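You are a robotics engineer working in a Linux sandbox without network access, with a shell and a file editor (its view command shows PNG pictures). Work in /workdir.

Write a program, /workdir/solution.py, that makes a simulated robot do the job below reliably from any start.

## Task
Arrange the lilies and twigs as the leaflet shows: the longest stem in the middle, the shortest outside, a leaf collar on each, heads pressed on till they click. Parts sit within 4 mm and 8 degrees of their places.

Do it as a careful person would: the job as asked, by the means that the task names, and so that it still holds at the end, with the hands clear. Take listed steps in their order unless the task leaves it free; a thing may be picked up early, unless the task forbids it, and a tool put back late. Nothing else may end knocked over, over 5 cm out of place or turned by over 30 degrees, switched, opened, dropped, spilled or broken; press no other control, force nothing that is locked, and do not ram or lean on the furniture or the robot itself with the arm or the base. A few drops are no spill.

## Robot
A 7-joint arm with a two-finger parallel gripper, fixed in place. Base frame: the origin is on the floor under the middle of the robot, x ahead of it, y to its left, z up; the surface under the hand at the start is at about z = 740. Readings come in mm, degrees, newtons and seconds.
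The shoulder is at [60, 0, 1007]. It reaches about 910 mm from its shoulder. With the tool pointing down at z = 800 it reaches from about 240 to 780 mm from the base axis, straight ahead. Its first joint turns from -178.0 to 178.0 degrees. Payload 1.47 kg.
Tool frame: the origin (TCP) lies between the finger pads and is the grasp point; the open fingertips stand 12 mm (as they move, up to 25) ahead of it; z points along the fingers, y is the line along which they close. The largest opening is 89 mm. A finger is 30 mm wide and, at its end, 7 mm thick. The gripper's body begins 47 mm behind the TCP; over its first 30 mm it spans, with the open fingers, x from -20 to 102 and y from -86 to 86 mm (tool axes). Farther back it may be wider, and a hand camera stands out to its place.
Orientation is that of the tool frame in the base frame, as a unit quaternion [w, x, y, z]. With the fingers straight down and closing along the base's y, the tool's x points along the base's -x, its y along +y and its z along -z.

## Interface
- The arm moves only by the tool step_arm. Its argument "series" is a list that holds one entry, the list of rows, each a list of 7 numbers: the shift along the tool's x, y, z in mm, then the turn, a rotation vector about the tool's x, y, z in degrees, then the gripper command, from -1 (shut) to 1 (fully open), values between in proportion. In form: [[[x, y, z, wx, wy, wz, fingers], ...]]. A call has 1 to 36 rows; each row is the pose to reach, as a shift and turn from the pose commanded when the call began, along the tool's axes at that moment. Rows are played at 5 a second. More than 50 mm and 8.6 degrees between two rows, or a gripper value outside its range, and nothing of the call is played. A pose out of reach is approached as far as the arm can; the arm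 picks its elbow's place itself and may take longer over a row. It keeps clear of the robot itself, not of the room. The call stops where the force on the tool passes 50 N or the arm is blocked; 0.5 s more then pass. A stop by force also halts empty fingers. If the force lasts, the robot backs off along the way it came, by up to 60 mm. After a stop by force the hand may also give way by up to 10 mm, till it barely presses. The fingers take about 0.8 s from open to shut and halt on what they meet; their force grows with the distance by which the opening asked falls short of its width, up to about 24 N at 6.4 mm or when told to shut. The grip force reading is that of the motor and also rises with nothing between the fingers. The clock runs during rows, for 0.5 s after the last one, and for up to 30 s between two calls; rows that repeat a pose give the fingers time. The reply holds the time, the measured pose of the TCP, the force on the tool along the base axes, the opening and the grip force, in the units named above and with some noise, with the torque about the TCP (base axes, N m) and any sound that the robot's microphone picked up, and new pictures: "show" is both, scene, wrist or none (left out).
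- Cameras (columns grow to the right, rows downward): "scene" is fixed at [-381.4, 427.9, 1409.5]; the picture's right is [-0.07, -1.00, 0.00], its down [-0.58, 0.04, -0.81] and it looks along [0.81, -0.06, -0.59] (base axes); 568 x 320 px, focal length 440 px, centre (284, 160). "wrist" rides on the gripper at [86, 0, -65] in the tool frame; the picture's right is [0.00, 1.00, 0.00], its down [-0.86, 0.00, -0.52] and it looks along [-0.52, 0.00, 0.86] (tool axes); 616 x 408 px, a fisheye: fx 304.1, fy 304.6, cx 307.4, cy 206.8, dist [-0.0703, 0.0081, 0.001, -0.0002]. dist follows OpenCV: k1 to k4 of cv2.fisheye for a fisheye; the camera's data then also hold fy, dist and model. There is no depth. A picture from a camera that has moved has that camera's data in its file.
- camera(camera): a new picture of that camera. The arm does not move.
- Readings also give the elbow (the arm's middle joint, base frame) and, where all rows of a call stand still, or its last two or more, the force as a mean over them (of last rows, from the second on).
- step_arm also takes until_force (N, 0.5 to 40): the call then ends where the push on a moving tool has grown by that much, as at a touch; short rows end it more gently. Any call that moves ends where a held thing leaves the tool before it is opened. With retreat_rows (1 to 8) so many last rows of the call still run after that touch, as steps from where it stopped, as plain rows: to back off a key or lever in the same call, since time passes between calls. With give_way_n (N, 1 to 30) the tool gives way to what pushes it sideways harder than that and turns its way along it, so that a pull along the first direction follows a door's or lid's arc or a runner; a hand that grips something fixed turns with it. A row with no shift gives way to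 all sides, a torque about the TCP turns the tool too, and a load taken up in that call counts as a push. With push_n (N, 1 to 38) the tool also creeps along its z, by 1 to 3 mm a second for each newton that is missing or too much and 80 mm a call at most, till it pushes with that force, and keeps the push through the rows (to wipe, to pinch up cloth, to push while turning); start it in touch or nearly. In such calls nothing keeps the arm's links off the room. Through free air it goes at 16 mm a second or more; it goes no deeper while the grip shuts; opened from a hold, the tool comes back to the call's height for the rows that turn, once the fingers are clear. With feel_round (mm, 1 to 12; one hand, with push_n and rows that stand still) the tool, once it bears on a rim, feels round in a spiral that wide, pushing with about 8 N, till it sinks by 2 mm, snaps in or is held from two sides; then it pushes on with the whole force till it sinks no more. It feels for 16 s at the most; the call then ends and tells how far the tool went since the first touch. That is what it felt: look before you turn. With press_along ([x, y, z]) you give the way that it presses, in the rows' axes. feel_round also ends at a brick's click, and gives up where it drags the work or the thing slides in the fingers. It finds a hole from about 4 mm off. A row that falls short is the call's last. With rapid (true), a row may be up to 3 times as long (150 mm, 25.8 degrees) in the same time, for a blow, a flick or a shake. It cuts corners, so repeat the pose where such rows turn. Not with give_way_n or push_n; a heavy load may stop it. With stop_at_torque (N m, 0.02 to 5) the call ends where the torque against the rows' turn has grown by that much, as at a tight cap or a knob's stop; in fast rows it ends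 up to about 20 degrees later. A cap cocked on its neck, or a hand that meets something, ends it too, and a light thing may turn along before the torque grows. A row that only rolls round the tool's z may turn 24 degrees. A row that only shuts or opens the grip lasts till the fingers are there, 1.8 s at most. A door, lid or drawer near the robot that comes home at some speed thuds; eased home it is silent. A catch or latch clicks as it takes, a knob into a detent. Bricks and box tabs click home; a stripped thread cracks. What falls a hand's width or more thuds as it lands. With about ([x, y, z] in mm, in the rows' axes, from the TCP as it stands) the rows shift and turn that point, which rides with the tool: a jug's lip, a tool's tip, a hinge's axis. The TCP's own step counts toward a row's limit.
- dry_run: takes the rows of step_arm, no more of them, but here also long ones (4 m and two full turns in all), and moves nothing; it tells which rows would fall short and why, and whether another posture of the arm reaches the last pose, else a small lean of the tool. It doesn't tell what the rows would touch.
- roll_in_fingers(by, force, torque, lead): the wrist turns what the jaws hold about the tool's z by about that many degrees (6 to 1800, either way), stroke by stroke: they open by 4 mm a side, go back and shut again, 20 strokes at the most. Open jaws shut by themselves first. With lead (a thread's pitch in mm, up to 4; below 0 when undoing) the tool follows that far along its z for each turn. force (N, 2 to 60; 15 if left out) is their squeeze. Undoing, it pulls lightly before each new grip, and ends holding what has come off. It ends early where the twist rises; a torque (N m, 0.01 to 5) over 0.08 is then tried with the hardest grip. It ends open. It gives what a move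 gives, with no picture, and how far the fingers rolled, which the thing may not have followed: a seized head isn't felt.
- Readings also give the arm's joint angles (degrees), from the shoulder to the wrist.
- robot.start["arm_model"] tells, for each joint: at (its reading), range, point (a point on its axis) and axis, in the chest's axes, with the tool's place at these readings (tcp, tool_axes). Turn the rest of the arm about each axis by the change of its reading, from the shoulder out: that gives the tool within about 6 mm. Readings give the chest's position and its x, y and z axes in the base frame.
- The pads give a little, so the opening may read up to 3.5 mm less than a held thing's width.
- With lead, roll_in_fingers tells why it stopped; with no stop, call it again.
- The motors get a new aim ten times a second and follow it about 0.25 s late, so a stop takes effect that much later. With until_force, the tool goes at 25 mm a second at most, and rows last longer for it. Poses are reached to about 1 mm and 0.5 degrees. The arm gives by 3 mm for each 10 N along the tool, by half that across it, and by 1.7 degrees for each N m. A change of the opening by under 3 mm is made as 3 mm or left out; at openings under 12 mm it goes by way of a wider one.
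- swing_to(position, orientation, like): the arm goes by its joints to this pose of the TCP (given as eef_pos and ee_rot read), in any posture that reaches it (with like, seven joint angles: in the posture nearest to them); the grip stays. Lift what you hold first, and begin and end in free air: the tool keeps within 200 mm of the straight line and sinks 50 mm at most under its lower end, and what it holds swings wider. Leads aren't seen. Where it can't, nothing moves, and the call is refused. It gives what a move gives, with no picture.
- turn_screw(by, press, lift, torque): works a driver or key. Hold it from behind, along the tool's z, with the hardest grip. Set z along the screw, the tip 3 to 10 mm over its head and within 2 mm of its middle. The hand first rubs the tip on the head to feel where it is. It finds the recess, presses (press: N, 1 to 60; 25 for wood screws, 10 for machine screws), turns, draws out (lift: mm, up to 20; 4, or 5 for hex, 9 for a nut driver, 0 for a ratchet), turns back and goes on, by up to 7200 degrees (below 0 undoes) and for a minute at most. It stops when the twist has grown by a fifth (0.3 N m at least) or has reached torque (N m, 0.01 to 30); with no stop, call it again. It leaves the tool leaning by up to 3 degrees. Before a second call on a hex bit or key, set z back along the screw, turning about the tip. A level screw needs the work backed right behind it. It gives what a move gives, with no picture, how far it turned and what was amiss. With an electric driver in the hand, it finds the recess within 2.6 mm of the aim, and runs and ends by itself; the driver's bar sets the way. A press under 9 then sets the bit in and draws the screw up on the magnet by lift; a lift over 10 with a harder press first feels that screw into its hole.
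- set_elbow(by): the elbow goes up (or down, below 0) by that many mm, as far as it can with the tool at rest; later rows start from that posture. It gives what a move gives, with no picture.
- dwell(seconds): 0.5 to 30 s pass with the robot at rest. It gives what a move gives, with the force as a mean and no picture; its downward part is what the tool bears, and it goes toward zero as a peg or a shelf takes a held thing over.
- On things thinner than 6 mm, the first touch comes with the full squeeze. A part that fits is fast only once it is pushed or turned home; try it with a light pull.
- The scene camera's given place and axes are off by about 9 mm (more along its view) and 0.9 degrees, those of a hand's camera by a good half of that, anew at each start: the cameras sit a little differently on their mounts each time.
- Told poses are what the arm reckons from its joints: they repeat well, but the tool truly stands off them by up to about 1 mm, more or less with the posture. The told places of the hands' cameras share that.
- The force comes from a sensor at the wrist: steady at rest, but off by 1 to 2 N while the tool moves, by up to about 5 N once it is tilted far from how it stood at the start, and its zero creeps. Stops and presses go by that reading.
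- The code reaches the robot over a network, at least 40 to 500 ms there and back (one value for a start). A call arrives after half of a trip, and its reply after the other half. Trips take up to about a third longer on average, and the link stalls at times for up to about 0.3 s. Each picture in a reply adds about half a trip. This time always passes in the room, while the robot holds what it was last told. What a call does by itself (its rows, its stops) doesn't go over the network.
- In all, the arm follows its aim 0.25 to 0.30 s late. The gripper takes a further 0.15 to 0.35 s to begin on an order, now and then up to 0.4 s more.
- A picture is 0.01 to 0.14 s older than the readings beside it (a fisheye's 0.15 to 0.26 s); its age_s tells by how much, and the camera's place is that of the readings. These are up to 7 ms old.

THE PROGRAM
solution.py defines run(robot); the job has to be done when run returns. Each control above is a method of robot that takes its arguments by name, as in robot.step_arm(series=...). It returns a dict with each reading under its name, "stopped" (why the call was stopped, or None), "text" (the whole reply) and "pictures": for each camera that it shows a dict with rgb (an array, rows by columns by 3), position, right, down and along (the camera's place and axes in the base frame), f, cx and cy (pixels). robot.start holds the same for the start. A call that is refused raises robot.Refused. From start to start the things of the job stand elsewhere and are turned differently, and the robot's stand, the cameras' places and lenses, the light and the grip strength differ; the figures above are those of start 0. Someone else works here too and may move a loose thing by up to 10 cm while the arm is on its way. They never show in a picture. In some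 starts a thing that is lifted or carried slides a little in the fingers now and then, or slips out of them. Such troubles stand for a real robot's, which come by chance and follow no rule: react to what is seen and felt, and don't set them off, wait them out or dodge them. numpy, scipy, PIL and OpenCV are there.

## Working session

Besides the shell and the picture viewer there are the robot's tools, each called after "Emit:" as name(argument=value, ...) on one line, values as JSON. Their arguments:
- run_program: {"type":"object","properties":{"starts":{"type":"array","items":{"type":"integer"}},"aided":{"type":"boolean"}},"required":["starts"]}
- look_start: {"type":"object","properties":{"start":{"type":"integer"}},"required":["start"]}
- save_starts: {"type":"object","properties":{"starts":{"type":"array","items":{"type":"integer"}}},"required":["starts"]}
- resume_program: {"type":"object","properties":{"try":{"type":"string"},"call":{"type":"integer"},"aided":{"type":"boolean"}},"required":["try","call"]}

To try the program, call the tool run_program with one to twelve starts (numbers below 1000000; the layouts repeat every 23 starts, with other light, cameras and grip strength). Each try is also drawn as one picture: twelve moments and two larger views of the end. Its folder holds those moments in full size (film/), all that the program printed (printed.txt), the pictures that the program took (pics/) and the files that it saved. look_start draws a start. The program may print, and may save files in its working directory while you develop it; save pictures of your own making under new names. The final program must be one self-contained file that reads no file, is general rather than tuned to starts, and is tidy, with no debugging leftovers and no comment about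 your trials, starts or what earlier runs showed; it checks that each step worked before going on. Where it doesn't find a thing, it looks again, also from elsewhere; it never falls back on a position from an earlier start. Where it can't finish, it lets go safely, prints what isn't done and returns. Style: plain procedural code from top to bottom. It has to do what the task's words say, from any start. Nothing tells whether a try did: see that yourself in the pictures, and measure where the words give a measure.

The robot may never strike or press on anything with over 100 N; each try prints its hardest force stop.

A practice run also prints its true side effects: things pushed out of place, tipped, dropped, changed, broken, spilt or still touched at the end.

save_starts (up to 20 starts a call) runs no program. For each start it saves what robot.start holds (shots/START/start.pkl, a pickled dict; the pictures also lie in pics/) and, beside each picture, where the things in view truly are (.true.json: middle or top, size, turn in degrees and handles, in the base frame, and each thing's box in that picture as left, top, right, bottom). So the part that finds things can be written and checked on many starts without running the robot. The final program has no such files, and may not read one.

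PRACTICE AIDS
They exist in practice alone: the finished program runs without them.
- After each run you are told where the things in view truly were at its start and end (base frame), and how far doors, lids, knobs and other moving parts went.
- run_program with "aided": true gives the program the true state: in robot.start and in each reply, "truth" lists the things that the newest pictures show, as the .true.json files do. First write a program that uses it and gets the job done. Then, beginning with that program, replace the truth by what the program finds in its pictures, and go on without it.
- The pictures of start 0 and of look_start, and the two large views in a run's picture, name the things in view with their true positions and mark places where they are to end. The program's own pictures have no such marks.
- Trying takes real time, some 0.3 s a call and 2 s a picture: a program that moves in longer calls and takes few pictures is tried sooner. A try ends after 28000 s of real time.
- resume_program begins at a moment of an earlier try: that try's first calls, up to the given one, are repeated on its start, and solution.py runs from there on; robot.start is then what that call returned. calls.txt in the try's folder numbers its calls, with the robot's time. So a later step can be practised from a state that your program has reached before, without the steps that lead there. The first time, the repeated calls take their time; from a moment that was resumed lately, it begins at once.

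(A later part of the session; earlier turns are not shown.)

```bash
cd /workdir && sed -n 1,330p src/p7*.py
```

```text
# ---------------------------------------------------------------- taking a part

# How unsure a part's seat in the fingers is, when it is snug and when it has slid.
IN_HAND_SPREADS = {"twig": ((0.8, 0.5, 0.7, 1.5, 0.5, 5), (1, 0.7, 3, 2, 0.7, 8)),
                   "stem": ((0.7, 0.3, 0.7, 0.4, 0.7, 0), (2, 0.4, 5, 0.7, 3, 0)),
                   "collar": ((0.8, 0.3, 0.5, 0.7, 1.2, 2), (4, 0.5, 3, 4, 10, 8)),
                   "head": ((1, 0.5, 1, 1.5, 2, 0.7), (4, 0.7, 4, 3, 10, 2))}


def see_part(part, views, spread):
    """Measures a loose part afresh; one that fits badly may have been turned over or aside."""
    others = all_but(part)
    clear = unconfused(views, part)
    if match(shape_at(part.kind, part.pose), part.pose, clear)[1] < 0.5:
        clear = views
    pose, score = refit(part.kind, part.pose, clear, spread, 2 * spread)
    log_fit('part', part.kind, part.pose, pose, score, clear)  #D
    if score < max(GOOD_MATCH[part.kind] + 0.15, SURE_MATCH[part.kind]) and part.step is None:
        known, S.parts = S.parts, others[:]
        find_parts(views, middle_of(part), 50)
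        for found in S.parts[len(others):]:
            near = norm(middle_of(found) - middle_of(part)) < 45
            if found.kind == part.kind and near and found.score > score + 0.08:
                pose, score = found.pose, found.score
                log_fit('anew', part.kind, part.pose, pose, score, clear)  #D
        S.parts = known
    latest, seen = match(shape_at(part.kind, pose), pose, clear[-1:])
    if score < FAIR_MATCH or seen > 0.25 and latest < POOR_MATCH:
        lose(part)
        raise Trouble(f"the {NAMES[part.kind]} is not where it was")
    part.pose = pose


def approach(part, grasp, places):
    """Brings the open fingers near the part, looking at it on the way; gives the grasp to use."""
    if not 15 < S.order < 35:
        ready_fingers(25)
    views, from_sides = [], []
    if part.kind in RODS and part.pose[2, 2] < 0.7:
        from_sides = look_around(middle_of(part), 280, (-50, 50), tilt=35)
    for attempt in range(4):
        travel(grasp.tool @ shift(z=-70), grasp.joints, grasp.tool)
        if views:
            set_fingers(grasp.opening)
            views = views[:2] + [look(grasp.tool @ shift(z=-42))]
            see_part(part, from_sides + views, 1)
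        else:
            views = look_twice(grasp.tool @ shift(z=-70))
            check_fixtures(views)
            review(views, middle_of(part))
            if part not in S.parts:
                raise Trouble(f"the {NAMES[part.kind]} has been moved")
            see_part(part, from_sides + views, 3)
        before, grasp = grasp, plan_grasp(part, places, grasp)
        if grasp is None:
            raise Trouble(f"the {NAMES[part.kind]} cannot be taken as it lies")
        distance, angle = apart(before.tool, grasp.tool)
        if len(views) == 3 and distance < 8 and angle < 12 and grasp.width == before.width:
            return grasp
        if angle > 60 and attempt < 2:
            views = []
    travel(grasp.tool @ shift(z=-70), grasp.joints, grasp.tool)
    set_fingers(grasp.opening)
    return grasp


def grip(part, grasp, places):
    """Closes the fingers on a part, with a grasp that lets it be put at one of the places."""
    part.failures += 1
    grasp = approach(part, grasp, places)
    part.tried.append(grasp.style)
    check_arm_room(grasp.tool)
    go(grasp.tool @ shift(z=-36))
    feel_toward(grasp.tool, 5)
    if apart(tool_pose(), grasp.tool)[0] > 4:
        raise Trouble(f"the fingers met something on their way to the {NAMES[part.kind]}")
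    set_fingers(0)
    log('gap', S.gap, grasp.width, vec6(inv(grasp.tool) @ tool_pose()))  #D
    slack = min(2.5 + 0.08 * grasp.width, 4)
    if not -slack < S.gap - grasp.width < (1.3 if part.kind == "collar" and places.direct else slack):
        set_fingers(grasp.opening)
        raise Trouble(f"the fingers did not close on the {NAMES[part.kind]} as planned")
    S.parts.remove(part)
    short = (inv(tool_pose()) @ grasp.tool)[:3, 3] * [1, 0, 1]
    S.load = Record(kind=part.kind, part=part, grasp=grasp, direct=places.direct, failures=0, hover=None,
                    in_hand=pose_of(short) @ grasp.in_hand)


def take(part, grasp, places):
    """Grips a part and lifts it clear."""
    grip(part, grasp, places)
    way = part.pose[:3, 2] if part.pose[2, 2] > 0.9 else UP
    height = 75 if over_fixture("stand", part.pose[None, :3, 3])[0] else 55
    if not feel_toward(pose_of(height * way) @ tool_pose(), 8, 5):
        raise Trouble(f"the {NAMES[part.kind]} caught on something")


def see_load(views):
    """Measures how the part sits in the fingers, from what these views have in common.

    A rod that is seen end on cannot be measured."""
    shape, before, pivot = SHAPES[S.load.kind], S.load.in_hand, S.load.grasp.pivot
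    if S.load.kind in RODS and unit((inv(before @ pivot) @ S.camera)[:3, 3])[2] > cos(15):
        return
    still = [Record(lens=views[0].lens, told=S.camera, maps=np.min([v.maps for v in views], 0),
                    known=np.min([v.known for v in views], 0))]
    snug, slid = IN_HAND_SPREADS[SORTS[S.load.kind]]
    poses = [fit(shape, before, still, snug, pivot=pivot, trust=0.004),
             fit(shape, fit(shape, before, still, slid, band=3, pivot=pivot, trust=0.004), still,
                 snug, pivot=pivot, trust=0.002)]
    scores = [match(shape, pose, still)[0] for pose in poses]
    S.load.in_hand = poses[int(scores[1] > scores[0] + 0.05)]
    log_fit('load', S.load.kind, before, S.load.in_hand, scores, views)  #D


# ---------------------------------------------------------------- checking what is in place

def parts_in(socket):
    return [part for part in S.parts if part.step is not None and STEPS[part.step][1] == socket]


def see_stand(views):
    """Measures the stand afresh by its sockets, if enough of them show well.

    It is sought near its known place first, and farther off if it does not show there."""
    shape, before, needed = SHAPES["sockets"], S.fixtures["stand"], 0.115
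    if match(shape, before, views)[1] * len(views) < 0.8:
        return
    scores = []  #D
    for spread in (0, 5, 14):
        pose = before
        if spread > 5:
            pose = fit(SHAPES["stand"], pose, views, (spread, spread, 0, 0, 0, 4), 10)
        if spread:
            pose = fit(shape, pose, views, (5, 5, 0, 0, 0, 1.5), 8, band=3)
        pose = fit(shape, pose, views, (1.2, 1.2, 0, 0, 0, 0.3), 10, trust=0.003)
        score, seen = match(shape, pose, views)
        scores.append(score)  #D
        if score > needed + 0.003 * spread and seen * len(views) > 0.8:
            S.fixtures["stand"], needed = pose, score + 0.01
        if spread and needed > 0.16:
            break
    log_fit('stand', 'stand', before, S.fixtures["stand"], (*scores, seen * len(views)), views)  #D


def see_socket(socket, views):
    """Shifts the stand so that it fits best at this empty socket."""
    shape, before = SHAPES["socket"], S.fixtures["stand"] @ SOCKETS[socket]
    pose = fit(shape, before, views, (2.5, 2.5, 0, 0, 0, 0), 6, band=2.2)
    pose = fit(shape, pose, views, (0.8, 0.8, 0, 0, 0, 0), 8)
    score, seen = match(shape, pose, views)
    if score > 0.2 and seen > 0.3:
        S.fixtures["stand"] = shift(*(pose - before)[:2, 3]) @ S.fixtures["stand"]
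    log('  socket', socket, (pose - before)[:3, 3], '%.2f %.2f' % (score, seen))  #D


def see_placed(part, views):
    """Measures a part that is in place, which may lean a little in its socket.

    A rod takes along what it carries. Gives how well the part shows, and whether enough of it
    is in view to judge by."""
    kind, socket, _ = STEPS[part.step]
    stand, before, views = S.fixtures["stand"], place_of(part), unconfused(views, part)
    shape, hole = shape_at(kind, before), stand @ SOCKETS[socket]
    pivot = shift(z=SOCKET_DEPTH / 2 - (inv(place_of(stem_in(socket))) @ before)[2, 3])
    spread = (0.7, 0.7, 0, 1.8, 1.8, 0) if kind in RODS else (1, 1, 2, 1.2, 1.2, 5)
    pose = fit(shape, before, views, spread, pivot=pivot, trust=0.003)
    lean = angle_between(pose[:3, 2], hole[:3, 2])
    if kind in RODS and lean > 4.5:
        pose = between(hole @ turn(z=bearing((inv(hole) @ pose)[:3, 0])), pose, [3 / lean])[0]
        pose = fit(shape, pose, views, (0.7, 0.7, 0, 0.8, 0.8, 0), pivot=pivot, trust=0.003)
    if kind == "collar" and match(shape, pose, views)[0] < GOOD_MATCH[kind]:
        spin, height = combinations(np.arange(0, 180, 10), np.arange(0, 40, 8))
        other = max(nominal_pose(part.step) @ shift(z=height) @ turn(z=spin),
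                    key=lambda trial: np.prod(match(shape, trial, views)))
        other = fit(shape, other, views, spread, pivot=pivot, trust=0.003)
        pose = other if match(shape, other, views)[0] > GOOD_MATCH[kind] else pose
    score, seen = match(shape, pose, views)
    in_view = seen * len(views) > 0.3
    if score > FAIR_MATCH and in_view and angle_between(pose[:3, 2], hole[:3, 2]) < 7:
        carry(parts_in(socket) if kind in RODS else [part], inv(stand) @ pose @ inv(part.pose))
    log_fit('placed%d' % socket, kind, before, pose, (score, seen, *(misfit(part) if kind not in RODS else ())), views)  #D
    return score, in_view


def misfit(part):
    """How much too high a collar or a head sits, and how far it is turned off its direction."""
    error, period = inv(nominal_pose(part.step)) @ place_of(part), 180 if part.kind == "collar" else 60
    return error[2, 3], (bearing(error[:3, 0]) + period / 2) % period - period / 2


def is_askew(part):
    """Whether a collar in place needs turning; more is let pass once the head is on above it."""
    if part.kind != "collar" or part.step is None:
        return False
    height, twist = misfit(part)
    return height > 3.5 or abs(twist) > (6.5 if len(parts_in(STEPS[part.step][1])) > 2 else 4.5)


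def confirm(part, views):
    """Makes sure that a part is in its place, in doubt by looks from the sides; else it is lost."""
    score, in_view = see_placed(part, views)
    if score > FAIR_MATCH and in_view and not is_askew(part):
        return
    score, in_view = see_placed(part, look_around(middle_of(part), 230, (-45, 45), tilt=45))
    if score < 0.26 and in_view:
        for gone in parts_in(STEPS[part.step][1]) if part.kind in RODS else [part]:
            lose(gone)
        raise Trouble(f"a {NAMES[part.kind]} is not in its place")


def inspect():
    """Looks over the arrangement; a stem that carries something shows by that."""
    views = look_around(point_of(S.fixtures["stand"], z=120), 330, (-40, 40), tilt=35)
    check_fixtures(views)
    if S.alarmed:
        see_stand(views)
    for part in [part for part in S.parts if part.step is not None]:
        if part.kind not in STEM_LENGTH or len(parts_in(STEPS[part.step][1])) == 1:
            confirm(part, views)
    S.alarmed = False


# ---------------------------------------------------------------- putting a part in place

# How far to aim toward the hand and across at first: thin things look a little nearer than they are.
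FIRST_OFFSETS = {"twig": (-0.4, 0), "stem": (-0.6, 0), "collar": (-0.6, 0), "head": (-2.1, 0)}


def see_place(step, views, close=False):
    """Measures the socket or the stem that is to take the part in the fingers."""
    (kind, socket, _), views = STEPS[step], without_load(views)
    see_stand(views)
    if kind not in RODS:
        score, in_view = see_placed(stem_in(socket), views)
        if score < 0.26 and in_view:
            confirm(stem_in(socket), [])
            raise Trouble("the stem was hard to see")
    elif close:
        see_socket(socket, views)


def plan_for_load(places):
    plan = plan_put(S.load, S.load.grasp, S.load.in_hand, places)
    if plan is None:
        S.load.failures += 2
        raise Trouble(f"the {NAMES[S.load.kind]} cannot be put down as it is held")
    S.load.hover = plan.hover
    return plan


def tool_over(plan, height=0.0):
    """The tool's pose that holds the part this far over its place."""
    return pose_of(height * plan.way) @ plan.pose @ inv(S.load.in_hand)


def height_over(plan):
    return (tool_pose()[:3, 3] - tool_over(plan)[:3, 3]) @ plan.way


def line_up(step):
    """Brings the part just over its place, looking at both on the way; gives the plan."""
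    plan = plan_for_load(places_for(step))
    for _ in range(3):
        travel(plan.hover, plan.joints, tool_over(plan))
        views = look_twice(plan.hover)
        check_fixtures(views)
        see_load(views)
        see_place(step, views)
        before, plan = plan, plan_for_load(places_for(step))
        if apart(before.hover, plan.hover)[1] < 20:
            break
    travel(plan.hover, plan.joints, tool_over(plan))
    check_arm_room(tool_over(plan))
    relative = inv(nominal_pose(step)) @ plan.pose
    for _ in range(3):
        near = tool_over(plan, plan.entry + 15)
        views = views[:2] + look_twice(near, 20)
        see_load(views[2:])
        see_place(step, views, close=True)
        plan.pose = nominal_pose(step) @ relative
        if apart(near, tool_over(plan, plan.entry + 15))[0] < 7:
            break
    return plan


def engage(plan):
    """Lowers the part until it has gone in, trying a little aside whenever it meets the rim.

    The trials begin about where the last parts of its sort went in."""
    kind, aim, usual = S.load.kind, plan.pose, S.offsets[SORTS[S.load.kind]]
    across = unit(np.cross(plan.way, tool_pose()[:3, 1]))
    sideways = np.array([across, np.cross(plan.way, across)])
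    inside = 8 if kind == "collar" else plan.entry - min(12, 0.45 * plan.entry)
    lattice = np.transpose(combinations(range(-2, 3), range(-2, 3))) @ [[1.6, 0], [0.8, 1.39]]
    for offset in sorted(lattice, key=lambda offset: norm(offset * [1, 1.3] + [0.1, 0]))[:13]:
        plan.pose = pose_of((usual + offset) @ sideways) @ aim
        go(tool_over(plan, plan.entry + 7))
        free = feel_toward(tool_over(plan, -6 if kind in HEADS else -2), 4.5, 2)
        log('engage', usual + offset, free, 'height %.1f of %.1f' % (height_over(plan), plan.entry), S.reading['force'])  #D
        beside = kind in HEADS and free and not S.clicked and height_over(plan) < -4
        if height_over(plan) < inside and not beside:
            S.offsets[SORTS[kind]] = usual + 0.4 * offset
            return
        go(tool_over(plan, max(plan.entry, height_over(plan)) + 7), until_force=30)
        if beside:
            break
    raise Trouble(f"the {NAMES[kind]} does not go in")


def press_home(plan):
    """Presses a head on, harder and harder until it clicks or slides in the fingers; eases off."""
    aim = tool_pose()
    for depth in () if S.clicked else (10, 4, 4, 4, 4):
        push, height = pose_of(-depth * plan.way), height_over(plan)
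        free = feel_toward(push @ tool_pose(), 25, 0.5)
        aim = push @ aim if free else tool_pose()
        log('press', free, S.clicked, 'height %.1f' % height_over(plan), S.reading['force'])  #D
        if S.clicked or height_over(plan) < min(-3, height - 0.8 * depth):
            break
    play(inv(aim) @ tool_pose(), 5)
    if not S.clicked:
        go(tool_over(plan, plan.entry + 25), until_force=30)
        raise Trouble("the head did not click")


def stand_upright(socket):
    """Brings the lily whose head is in the fingers onto the axis of its upright socket."""
```

```bash
cd /workdir && sed -n 331,620p src/p7*.py; cat dev/t23.py
```

```text
    pivot, stem = point_of(S.fixtures["stand"] @ SOCKETS[socket], z=SOCKET_DEPTH / 2), stem_in(socket)
    axis = unit(point_of(tool_pose() @ S.load.in_hand, z=HEAD_HEIGHT) - pivot)
    raising = pose_of(pivot) @ turn(*np.degrees(np.cross(axis, UP))) @ pose_of(-pivot)
    log('upright', np.degrees(np.cross(axis, UP)))  #D
    feel_toward(raising @ tool_pose(), 5, 1.5)
    carry(parts_in(socket), SOCKETS[socket] @ turn(z=bearing(stem.pose[:3, 0])) @ inv(stem.pose))


def draw_away(end):
    """Draws the empty hand toward this pose, as far as the arm reaches with ease."""
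    way = between(tool_pose(), end, np.linspace(0.5, 1, 6))
    feel_toward(way[np.nonzero(reach_left(way) > 6)[0].max(initial=0)], 6, 5)


def enter(part, pose, step):
    """Notes where a part has been left: loose at this pose, or in the place of this step."""
    if step is not None:
        spin = bearing((inv(nominal_pose(step)) @ pose)[:3, 0])
        pose = inv(S.fixtures["stand"]) @ nominal_pose(step) @ turn(z=spin)
    part.pose, part.step, part.failures = pose, step, 0
    S.parts.append(part)


def let_go(plan, step=None):
    """Opens the fingers and draws the hand away; gives the part."""
    load, S.load, S.setbacks = S.load, None, []
    enter(load.part, tool_pose() @ load.in_hand, step)
    set_fingers(load.grasp.opening)
    here = tool_pose()
    draw_away(here @ shift(z=-65) if plan.along_tool else pose_of(65 * plan.way) @ here)
    return load.part


def check_placed(part):
    views = look_twice(tool_pose())
    see_stand(views)
    confirm(part, views)


def put(step):
    """Puts the part in the fingers in its place and checks it there."""
    kind, socket, _ = STEPS[step]
    plan, load = line_up(step), S.load
    S.clicked = False
    try:
        engage(plan)
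        if kind in HEADS:
            press_home(plan)
            if SOCKETS[socket][2, 2] > cos(1):
                stand_upright(socket)
    except Trouble:
        if S.load:
            raise
        S.load = load    # it has slipped, and may well have dropped into its place
    part = let_go(plan, step)
    check_placed(part)
    if kind in HEADS and not S.clicked:
        part.pose, part.step = place_of(part), None


def straighten(collar):
    """Turns a collar to its direction by pushing a leaf, which also lets it slide down."""
    def next_nudge():
        height, twist = misfit(collar)
        plan = plan_nudge(collar, 10 if height > 3.5 and abs(twist) < 4.5 else -twist)
        if plan is None:
            raise Trouble("a leaf collar sits askew and cannot be reached")
        travel(plan.hover, plan.joints, plan.push[0])
        return plan

    collar.failures += 1
    ready_fingers(0)
    views = look_twice(next_nudge().hover)
    check_fixtures(views)
    see_stand(views)
    see_placed(collar, views)
    if not is_askew(collar) and abs(misfit(collar)[1]) < 4.5:
        return
    plan = next_nudge()
    if not feel_toward(plan.push[0], 4):
        raise Trouble("the fingers met something on their way to a leaf")
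    send(inv(tool_pose()) @ plan.push[1:], until_force=4)
    collar.pose = collar.pose @ turn(z=plan.angle)
    go(plan.off, 10)
    draw_away(plan.off @ shift(z=-55))
    check_placed(collar)


# ---------------------------------------------------------------- making parts easier to take

def set_aside():
    """Puts the part in the fingers back in the rack, or down on a free spot of the table."""
    plan = plan_for_load(spare_places(S.load.part))
    for _ in range(2):
        travel(plan.hover, plan.joints, tool_over(plan))
        views = look_twice(plan.hover, 20)
        see_load(views)
        before, plan = plan, plan_for_load(spare_places(S.load.part))
        if apart(before.hover, plan.hover)[0] < 60:
            break
    travel(plan.hover, plan.joints, tool_over(plan))
    check_arm_room(tool_over(plan))
    if plan.entry:
        engage(plan)
    else:
        go(tool_over(plan, 10))
        feel_toward(tool_over(plan, -14), 4, 2)
    let_go(plan)


def move_aside(part):
    """Lays a part where it is easy to take; tells whether there was a way to do so."""
    step, in_place = part.step, part.pose
    part.pose, part.step = place_of(part), None
    try:
        places = spare_places(part)
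        grasp = plan_grasp(part, places)
        if grasp is None:
            return False
        take(part, grasp, places)
    finally:
        if step is not None and part in S.parts:
            part.pose, part.step = in_place, step
    set_aside()
    return True


def free_up(parts):
    """Lays one of these parts better, if need be after moving away what hems it in."""
    for part in parts:
        if move_aside(part):
            return
    for part in parts:
        see_part(part, look_around(middle_of(part), 280, (-40, 40), tilt=35), 3)

        def distance(other):
            return norm((middle_of(other) - middle_of(part))[:2]) - 40 * (other.kind in RODS)
        near = [other for other in S.parts if other is not part and distance(other) < 100
                and (other.step is None or other.kind == "twig")]
        for other in sorted(near, key=distance):
            if move_aside(other) and move_aside(part):
                return
    lose(parts[0])
    raise Trouble(f"no {NAMES[parts[0].kind]} can be taken as it lies")


def in_the_way(part):
    """Whether a loose part lies on the stand, or would be hard to take once the rods stand there."""
    if part.step is not None or part.failures > 2:
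        return False
    if over_fixture("stand", hull_points(part.kind, part.pose)).any():
        return True
    near = over_fixture("stand", middle_of(part)[None], 140)[0]
    if not near or next_step() > 0 or part.kind in RODS or part.tried:
        return False
    known = S.parts
    S.parts = known + rods_in_place()
    cost = min((grasp.cost for grasp in feasible_grasps(part, direct=True)), default=np.inf)
    S.parts = known
    return cost > 90


# ---------------------------------------------------------------- the job

def fetch(step):
    """Takes a part for this step, or else makes one easier to take."""
    kind, places = STEPS[step][0], places_for(step)
    if not loose_parts(kind):
        search_table(kind)
    options = [(plan_grasp(part, places), part) for part in loose_parts(kind) if part.failures < 3]
    options = [(grasp.total + 60 * part.failures, grasp, part) for grasp, part in options if grasp]
    if not options:
        return free_up(sorted(loose_parts(kind), key=lambda part: part.failures))
    _, grasp, part = min(options, key=lambda option: option[0])
    if kind not in HEADS or grasp.put.exact or part.tried or not move_aside(part):
        take(part, grasp, places)


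def next_step():
    return min(set(range(len(STEPS) + 1)) - {part.step for part in S.parts})


def askew_collars():
    return [part for part in S.parts if is_askew(part)]


def advance(step):
    """Does the next thing that the job calls for; tells whether all is done."""
    if S.alarmed:
        inspect()
    if S.load and not (S.load.direct and S.load.failures < 3 and step < len(STEPS)
                       and S.load.kind == STEPS[step][0]):
        return set_aside()
    if not S.load:
        search_last_seen()
        for collar in askew_collars():
            if collar.failures < 5:
                return straighten(collar)
        for part in filter(in_the_way, S.parts[:]):
            if move_aside(part):
                return False
        if step == len(STEPS):
            inspect()
            return all(collar.failures >= 5 for collar in askew_collars())
        fetch(step)
    if S.load:
        put(step)
    return False


def work():
    """Goes through the leaflet's steps, beginning a step again whenever it does not work out."""
    tries, setback = np.zeros(len(STEPS) + 1, int), None
    while tries[step := next_step()] < 25:
        tries[step] += 1
        try:
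            log_step(step)  #D
            if setback:
                setback = None
                back_away()
            if advance(step):
                log('tries', tries.tolist())  #D
                return
        except (Trouble, S.robot.Refused, ValueError) as trouble:
            log('TROUBLE', trouble, __import__('traceback').format_exc() if isinstance(trouble, ValueError) else '')  #D
            setback = trouble
            if S.load:
                S.load.failures += 1
                S.setbacks += [] if S.load.hover is None else [S.load.hover]
    raise Trouble(setback or "a step took too many tries")


def let_go_safely():
    """Puts down whatever is still held and takes the hand up out of the way."""
    for action in (set_aside, put_down_here):
        if S.load:
            with suppress(Trouble, S.robot.Refused):
                back_away()
                action()
    with suppress(Trouble, S.robot.Refused):
        if clearance(tool_pose()[None])[0] < 40:
            look_around(point_of(S.fixtures["stand"], z=120), 400)


def put_down_here():
    feel_toward(shift(z=S.table - tool_pose()[2, 3]) @ tool_pose(), 4, 8)
    let_go(Record(way=UP, along_tool=True))


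def report():
    placed = {part.step for part in S.parts}
    for step, (kind, socket, _) in enumerate(STEPS):
        if step not in placed:
            print(f"Not done: the {NAMES[kind]} at socket {socket + 1}.")
    for collar in askew_collars():
        print(f"Not done: the leaf collar at socket {STEPS[collar.step][1] + 1} sits askew.")
    if next_step() == len(STEPS) and not askew_collars():
        print("All twigs, stems, collars and heads are in place.")


def begin(robot):
    S.robot, S.load, S.clicked, S.alarmed = robot, None, False, False
    note(robot.start)
    S.order, S.arm = FULL_GAP, arm_model(robot.start)
    S.camera, S.mount = inv(tool_pose()) @ told_eye(robot.start["pictures"]["wrist"]), np.eye(4)
    S.table, S.fixtures, S.parts, S.last_seen, S.setbacks = 740, {}, [], [], []
    S.floor, S.outline, S.holes = S.table + 280, np.zeros((0, 2)), np.zeros((0, 4, 4))
    S.offsets = dict(FIRST_OFFSETS)


def run(robot):
    begin(robot)
    try:
        first_survey()
        work()
    except (Trouble, robot.Refused) as trouble:
        print(f"Giving up: {trouble}.")
    if "stand" in S.fixtures:
        let_go_safely()
    report()
# kinematic simulation of the whole job with ideal perception:  t23.py LAYOUT[:seed] ...
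exec(open('/workdir/dev/t6.py').read().split("if __name__")[0])
EV=[]; N=Record(calls=0,untwist=0,least=99)
def log(*a):
    if a[0]=='TROUBLE': EV.append('!%d %s%s'%(next_step(),a[1],a[2]))
    if a[0]=='untwist': N.untwist+=1
    if DEBUG: print(*a)
def log_reply(r): pass
def log_step(s): pass
def log_view(v): pass
class Robot:
    class Refused(Exception): pass
    def reply(self,q,gap,stopped=None):
        T=forward(q[None])[0][0]; x,y,z,w=Rotation.from_matrix(T[:3,:3]).as_quat(); N.calls+=1
        return {'ee_rot':[w,x,y,z],'eef_pos':T[:3,3],'joint angles':q,'finger_gap':gap,'stopped':stopped,'text':'heard: snap','t':N.calls,'force':[0,0,0],'pictures':{'wrist':None}}
    def step_arm(self,series,**o):
        rows=np.array(series[0]); assert len(rows)<=36
        T=tool_pose(); q=posture(); steps=pose_of(rows[:,:3])@turn(*rows[:,3:6].T)
        d,a=apart(np.vstack([np.eye(4)[None],steps[:-1]]),steps)
        if d.max()>50 or a.max()>8.6: raise self.Refused('row too long %.0f %.1f'%(d.max(),a.max()))
        stopped=None
        if getattr(S,'touch',None) is not None and 'until_force' in o: steps=np.array([inv(T)@S.touch]); S.touch=None; stopped='force'
        for s in steps:
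            (q,),(ok,)=solve((T@s)[None],q,10,margin=0)
        N.least=min(N.least,arm_distance(q[None])[0])
        gap=(rows[-1,6]+1)/2*FULL_GAP
        return self.reply(q,max(gap,S.width),stopped)
    def swing_to(self,position,orientation,like): return self.reply(np.array(like,float),S.gap)
def look(pose): go(pose,rest=2); return Record(tool=pose)
def see_part(part,views,spread):
    part.pose=pose_of(RNG.normal(0,0.25*spread,3)*[1,1,0.3])@part.pose
def nothing(*a,**k): pass
see_load=see_stand=see_place=check_fixtures=review=confirm=nothing
def see_placed(*a): return 1,True
def is_gone(*a): return False
_approach=approach
def approach(part,grasp,places):
    S.width=0; g=_approach(part,grasp,places); S.width=g.width; return g
_engage=engage
def engage(plan):
    go(tool_over(plan,plan.entry+7)); S.touch=tool_over(plan); feel_toward(tool_over(plan,-2),4.5,2); S.clicked=True
_let_go=let_go
def let_go(plan,step=None):
    S.width=0; p=_let_go(plan,step)
    if step is None:
        p.pose=plan.pose; settle(p); EV.append('[%d aside %s]'%(next_step(),p.kind))
    elif p.kind in HEADS and abs(misfit(p)[1])>5: EV.append('%d spin %.0f'%(step,misfit(p)[1]))
    return p
_feel=feel_toward
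def feel_toward(goal,force,pace=3):
    if force==4 and pace==2: goal=shift(z=14)@goal
    return _feel(goal,force,pace)
def settle(p):
    if p.kind in RODS:
        if p.pose[2,2]<.9: p.pose=settled(p.kind,p.pose)
        else: p.pose=pose_of([*p.pose[:2,3],746],p.pose[:3,:3])
        return
    if p.kind=='collar' and p.pose[2,2]>.9: p.pose=pose_of(p.pose[:3,3])@turn(z=bearing(p.pose[:3,0]))
    b=moved_balls(p.pose,SHAPES[p.kind].balls); h=(b[:,2]-b[:,3]-support_height(b[:,:3],-3)).min()
    p.pose=shift(z=-h-(1 if p.kind=='collar' and p.pose[2,2]>.9 else 0.5))@p.pose
def search_table(kind):
    EV.append('(search %d)'%len(ring_pictures(0.1))); S.parts+=LOST; LOST.clear()
LOST=[]
def lose(p): S.parts.remove(p); LOST.append(p)
_take=take
def take(part,grasp,places):
    _take(part,grasp,places)
    if DROP and RNG.random()<DROP:
        S.load=None; S.width=0; k=part.kind
        for _ in range(200):
            xy=tool_pose()[:2,3]+RNG.normal(0,60,2); rests=resting_axes(k,False)
            if k=='collar': rests=turn(z=RNG.uniform(0,360))@turn(x=[0,88,88,180])
            if k in HEADS: rests=turn(z=RNG.uniform(0,360))@turn(y=[73.5])@turn(z=30)
            if k in RODS: rests=turn(z=RNG.uniform(0,360))@turn(y=[90])
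            part.pose=pose_of([*xy,760])@rests[RNG.integers(len(rests))]@shift(z=-SHAPES[k].middle); part.step=None; settle(part)
            b=moved_balls(part.pose,SHAPES[k].balls)
            if depth_in(S.outline,b[:,:3]).min()>10 and norm(xy)<800 and spheres_distance(b[None,:,:3]+[0,0,2],b[:,3],obstacles())[0]>-1.5 and not over_fixture('stand',b[:,:3]).any(): break
        S.parts.append(part); EV.append('{%d drop %s r%.0f u%.1f}'%(next_step(),k,norm(xy),part.pose[2,2]))
        look_around(np.r_[xy,760],330); raise Trouble('')
if __name__=='__main__':
  for a in sys.argv[1:]:
    s,*m=a.split(':'); fake(int(s)); EV.clear(); LOST.clear(); t=time.time(); S.load=None; RNG=np.random.default_rng(int(s)+100*int(m[0]) if m else 0); DROP=0.15 if m else 0
    S.robot=Robot(); S.width=0; S.order=FULL_GAP; S.clicked=False; S.alarmed=False; S.setbacks=[]; S.last_seen=[]; S.offsets=dict(FIRST_OFFSETS); S.mount=np.eye(4); N.calls=N.untwist=0; N.least=99
    note(S.robot.reply(np.array(S.reading['joint angles'],float),88.8)); ok=True
    try:
        go(shift(z=110)@tool_pose()); ring_pictures(0); look_around(S.fixtures['stand'][:3,3],400,(70,)); work()
    except Trouble as e: ok=False; EV.append('GAVE UP %s'%e)
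    print(a,'OK' if ok else 'FAIL',' '.join(e for e in EV if not e.endswith(' ')),'calls',N.calls,'U',N.untwist,'arm %.0f'%N.least,'t%.0f'%(time.time()-t),flush=True)
```

```bash
cd /workdir && cat dev/t6.py | head -60; cat dev/rs.py; cat dev/hook.py
```

```text
exec(open('/workdir/dev/off.py').read())
from cam import start
def fake(s):
    st=start(s); S.arm=arm_model(st); S.reading=st; S.gap=88.8; S.table=740; S.camera=inv(rpose(st))@told_eye(st['pictures']['wrist'])
    S.fixtures,S.parts,S.outline=pickle.load(open(f'/workdir/dev/world{s}.pkl','rb'))
    S.parts=[Record(**vars(p)) for p in S.parts]
    S.holes=np.array([inv(S.fixtures["rack"])@p.pose for p in S.parts if p.kind in RODS])
    for p in S.parts:
        p.tried=[]; p.failures=0
        if p.kind not in RODS:   # settle on the support
            if p.kind=='collar' and p.pose[2,2]>.9: p.pose=pose_of(p.pose[:3,3])@turn(z=bearing(p.pose[:3,0]))
            b=moved_balls(p.pose,SHAPES[p.kind].balls); h=(b[:,2]-b[:,3]-support_height(b[:,:3],-3)).min()
            p.pose=shift(z=-h-(1 if p.kind=='collar' and p.pose[2,2]>.9 else 0.5))@p.pose
if __name__=='__main__':
  for s in map(int,sys.argv[1:]):
    fake(s); out=[]; t=time.time()
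    for step,(kind,sock,_) in enumerate(STEPS):
        c=sorted([p for p in S.parts if p.kind==kind and p.step is None],key=lambda p:norm(middle_of(p)[:2]))
        pl=places_for(step)
        for p in c:
            g=plan_grasp(p,pl)
            if g: break
        if g:
            pp=plan_put(p,g,g.in_hand,pl); tag='%s%+d/%d:%.0f+%.0f'%(kind[0],g.style[2],g.style[3],g.cost,pp.cost)
            if kind=='collar' and pp.entry<50: tag+='(e%.0f)'%pp.entry
            if g.cost+pp.cost<110 or kind in RODS and g.cost+pp.cost<150: tag='.'
        else:
            for p in c:
                g=plan_grasp(p,resting_places(p)) if kind not in RODS else None
                if g: break
            tag='%s:%s r%.0f'%(kind[0],'RELOC%+d w%.0f c%.0f'%(g.style[2],g.width,g.cost) if g else 'NONE!',norm(middle_of(p)[:2]))
        out.append(tag); p.pose=inv(S.fixtures['stand'])@nominal_pose(step); p.step=step
    print(s,' '.join(out),'t%.0f'%(time.time()-t),flush=True)
# rs.py run start call [python code to patch the state] -> dev/_resume.py
import sys,pickle,base64,glob
d=sorted(glob.glob(f'/workdir/runs/{int(sys.argv[1]):03d}_start{sys.argv[2]}'))[0]; call=int(sys.argv[3])
out=[]
with open(d+'/states.pkl','rb') as f:
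    while True:
        try: out.append(pickle.load(f))
        except EOFError: break
st=[s for s in out if s['calls']==call][0]
open('/workdir/dev/_resume.py','w').write('''
def run(robot):
    import base64
    st=_pk.loads(base64.b64decode(%r))
    for k,v in st.items(): setattr(S,k,_rich(v))
    for k,v in DEFAULTS.items():
        if not hasattr(S,k): setattr(S,k,v)
    S.robot=robot; S.calls-=1; S.pics=-1; note(robot.start)
    %s
    try: work()
    except Trouble as t: print('Giving up',t)
    let_go_safely(); report()
'''%(base64.b64encode(pickle.dumps(st)),sys.argv[4] if len(sys.argv)>4 else ''))


# dev hook
import pickle as _pk, time as _tm
np.set_printoptions(precision=1, suppress=True, linewidth=200)
S.calls = -1; S.pics = -1; S.t0 = _tm.time()
def vec6(T): return np.r_[T[:3,3],rotation_vector(T)]
def log(*a):
    with open('log.txt','a') as f: print(*a,file=f)
def log_reply(r):
    S.calls += 1; S.pics += 'wrist' in (r.get('pictures') or {})
    h=[l for l in r['text'].splitlines() if l.startswith('heard')]
    with open('replies.txt','a') as f: print(S.calls,r['t'],r['eef_pos'],r['force'],r['finger_gap'],r.get('grasp_force'),np.round(r['joint angles']),r.get('stopped'),h,file=f)
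    if r.get('stopped') and 'force on the tool changed' not in r['stopped'] or h: log('  call',S.calls,r.get('stopped'),h)
    if r.get('truth'): S.truth=r['truth']
def log_view(v):
    v.number=S.pics; v.gap=S.gap
def _true(kind,pose):
    T=getattr(S,'truth',None)
    if not T or kind not in NAMES: return ''
    c={'twig':106.5,'collar':15.3,'white':31.5,'yellow':31.5}.get(kind) or STEM_LENGTH[kind]/2
    p=point_of(pose,z=c); T=[t for t in T if kind in t['name']]
    if not T: return ''
    t=min(T,key=lambda t:norm(p-t['centre']))
    return 'ERR %s tilt %.0f/%s yaw %.0f/%s'%(p-t['centre'],np.degrees(np.arccos(min(1,pose[2,2]))),t['tilt'],bearing(pose[:3,0]),t['yaw'])
def log_fit(tag,kind,before,after,score,views):
    world=tool_pose()@after if tag=='load' else after
    d=inv(before)@after
    if tag=='load': d=inv(S.load.grasp.pivot)@d@S.load.grasp.pivot
    log('  fit',tag,kind,'#%d p%d'%(S.calls,S.pics),'d',vec6(d),'score',' '.join('%.2f'%x for x in np.ravel(score)),_true(kind,world))
    with open('fits.pkl','ab') as f: _pk.dump(dict(tag=tag,kind=kind,call=S.calls,before=before,after=after,score=score,views=[(v.number,v.gap) for v in views],tool=tool_pose(),
        cast=S.cast,mount=S.mount,camera=S.camera,pivot=S.load.grasp.pivot if S.load else None,in_hand=S.load.in_hand if S.load else None,truth=getattr(S,'truth',None),
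        parts=[(p.kind,place_of(p),p.step) for p in S.parts],fixtures=dict(S.fixtures)),f)
def log_world():
    log('world call',S.calls,'t',S.reading['t'],'mount',np.round(vec6(S.mount),2).tolist(),'table',S.table,{k:missing(k) for k in NAMES if missing(k)},'stand',vec6(S.fixtures['stand']))
    _pk.dump((S.fixtures,[vars(p) for p in S.parts],S.outline,S.cast,S.mount,S.camera),open('world.pkl','wb'))
def log_grasps(*a): pass

def _plain(x):
    if isinstance(x,Record): return ('Record',{k:_plain(v) for k,v in vars(x).items()})
    if isinstance(x,list): return [_plain(v) for v in x]
    return x
def _rich(x):
    if isinstance(x,tuple) and len(x)==2 and isinstance(x[0],str) and x[0]=='Record': return Record(**{k:_rich(v) for k,v in x[1].items()})
    if isinstance(x,list): return [_rich(v) for v in x]
    return x
def log_step(step):
    log('=== step', step, STEPS[step:step+1], 'call', S.calls, 't %.0f real %.0f'%(S.reading['t'],_tm.time()-S.t0))
    st={k:_plain(v) for k,v in vars(S).items() if k not in ('robot','reading','truth','t0')}
    st['reading']={k:v for k,v in S.reading.items() if k in ('ee_rot','eef_pos','joint angles','finger_gap','t','stopped','force')}
    with open('states.pkl','ab') as f: _pk.dump(st,f)
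DEFAULTS={'offsets':dict(FIRST_OFFSETS),'alarmed':False,'setbacks':[]}
```

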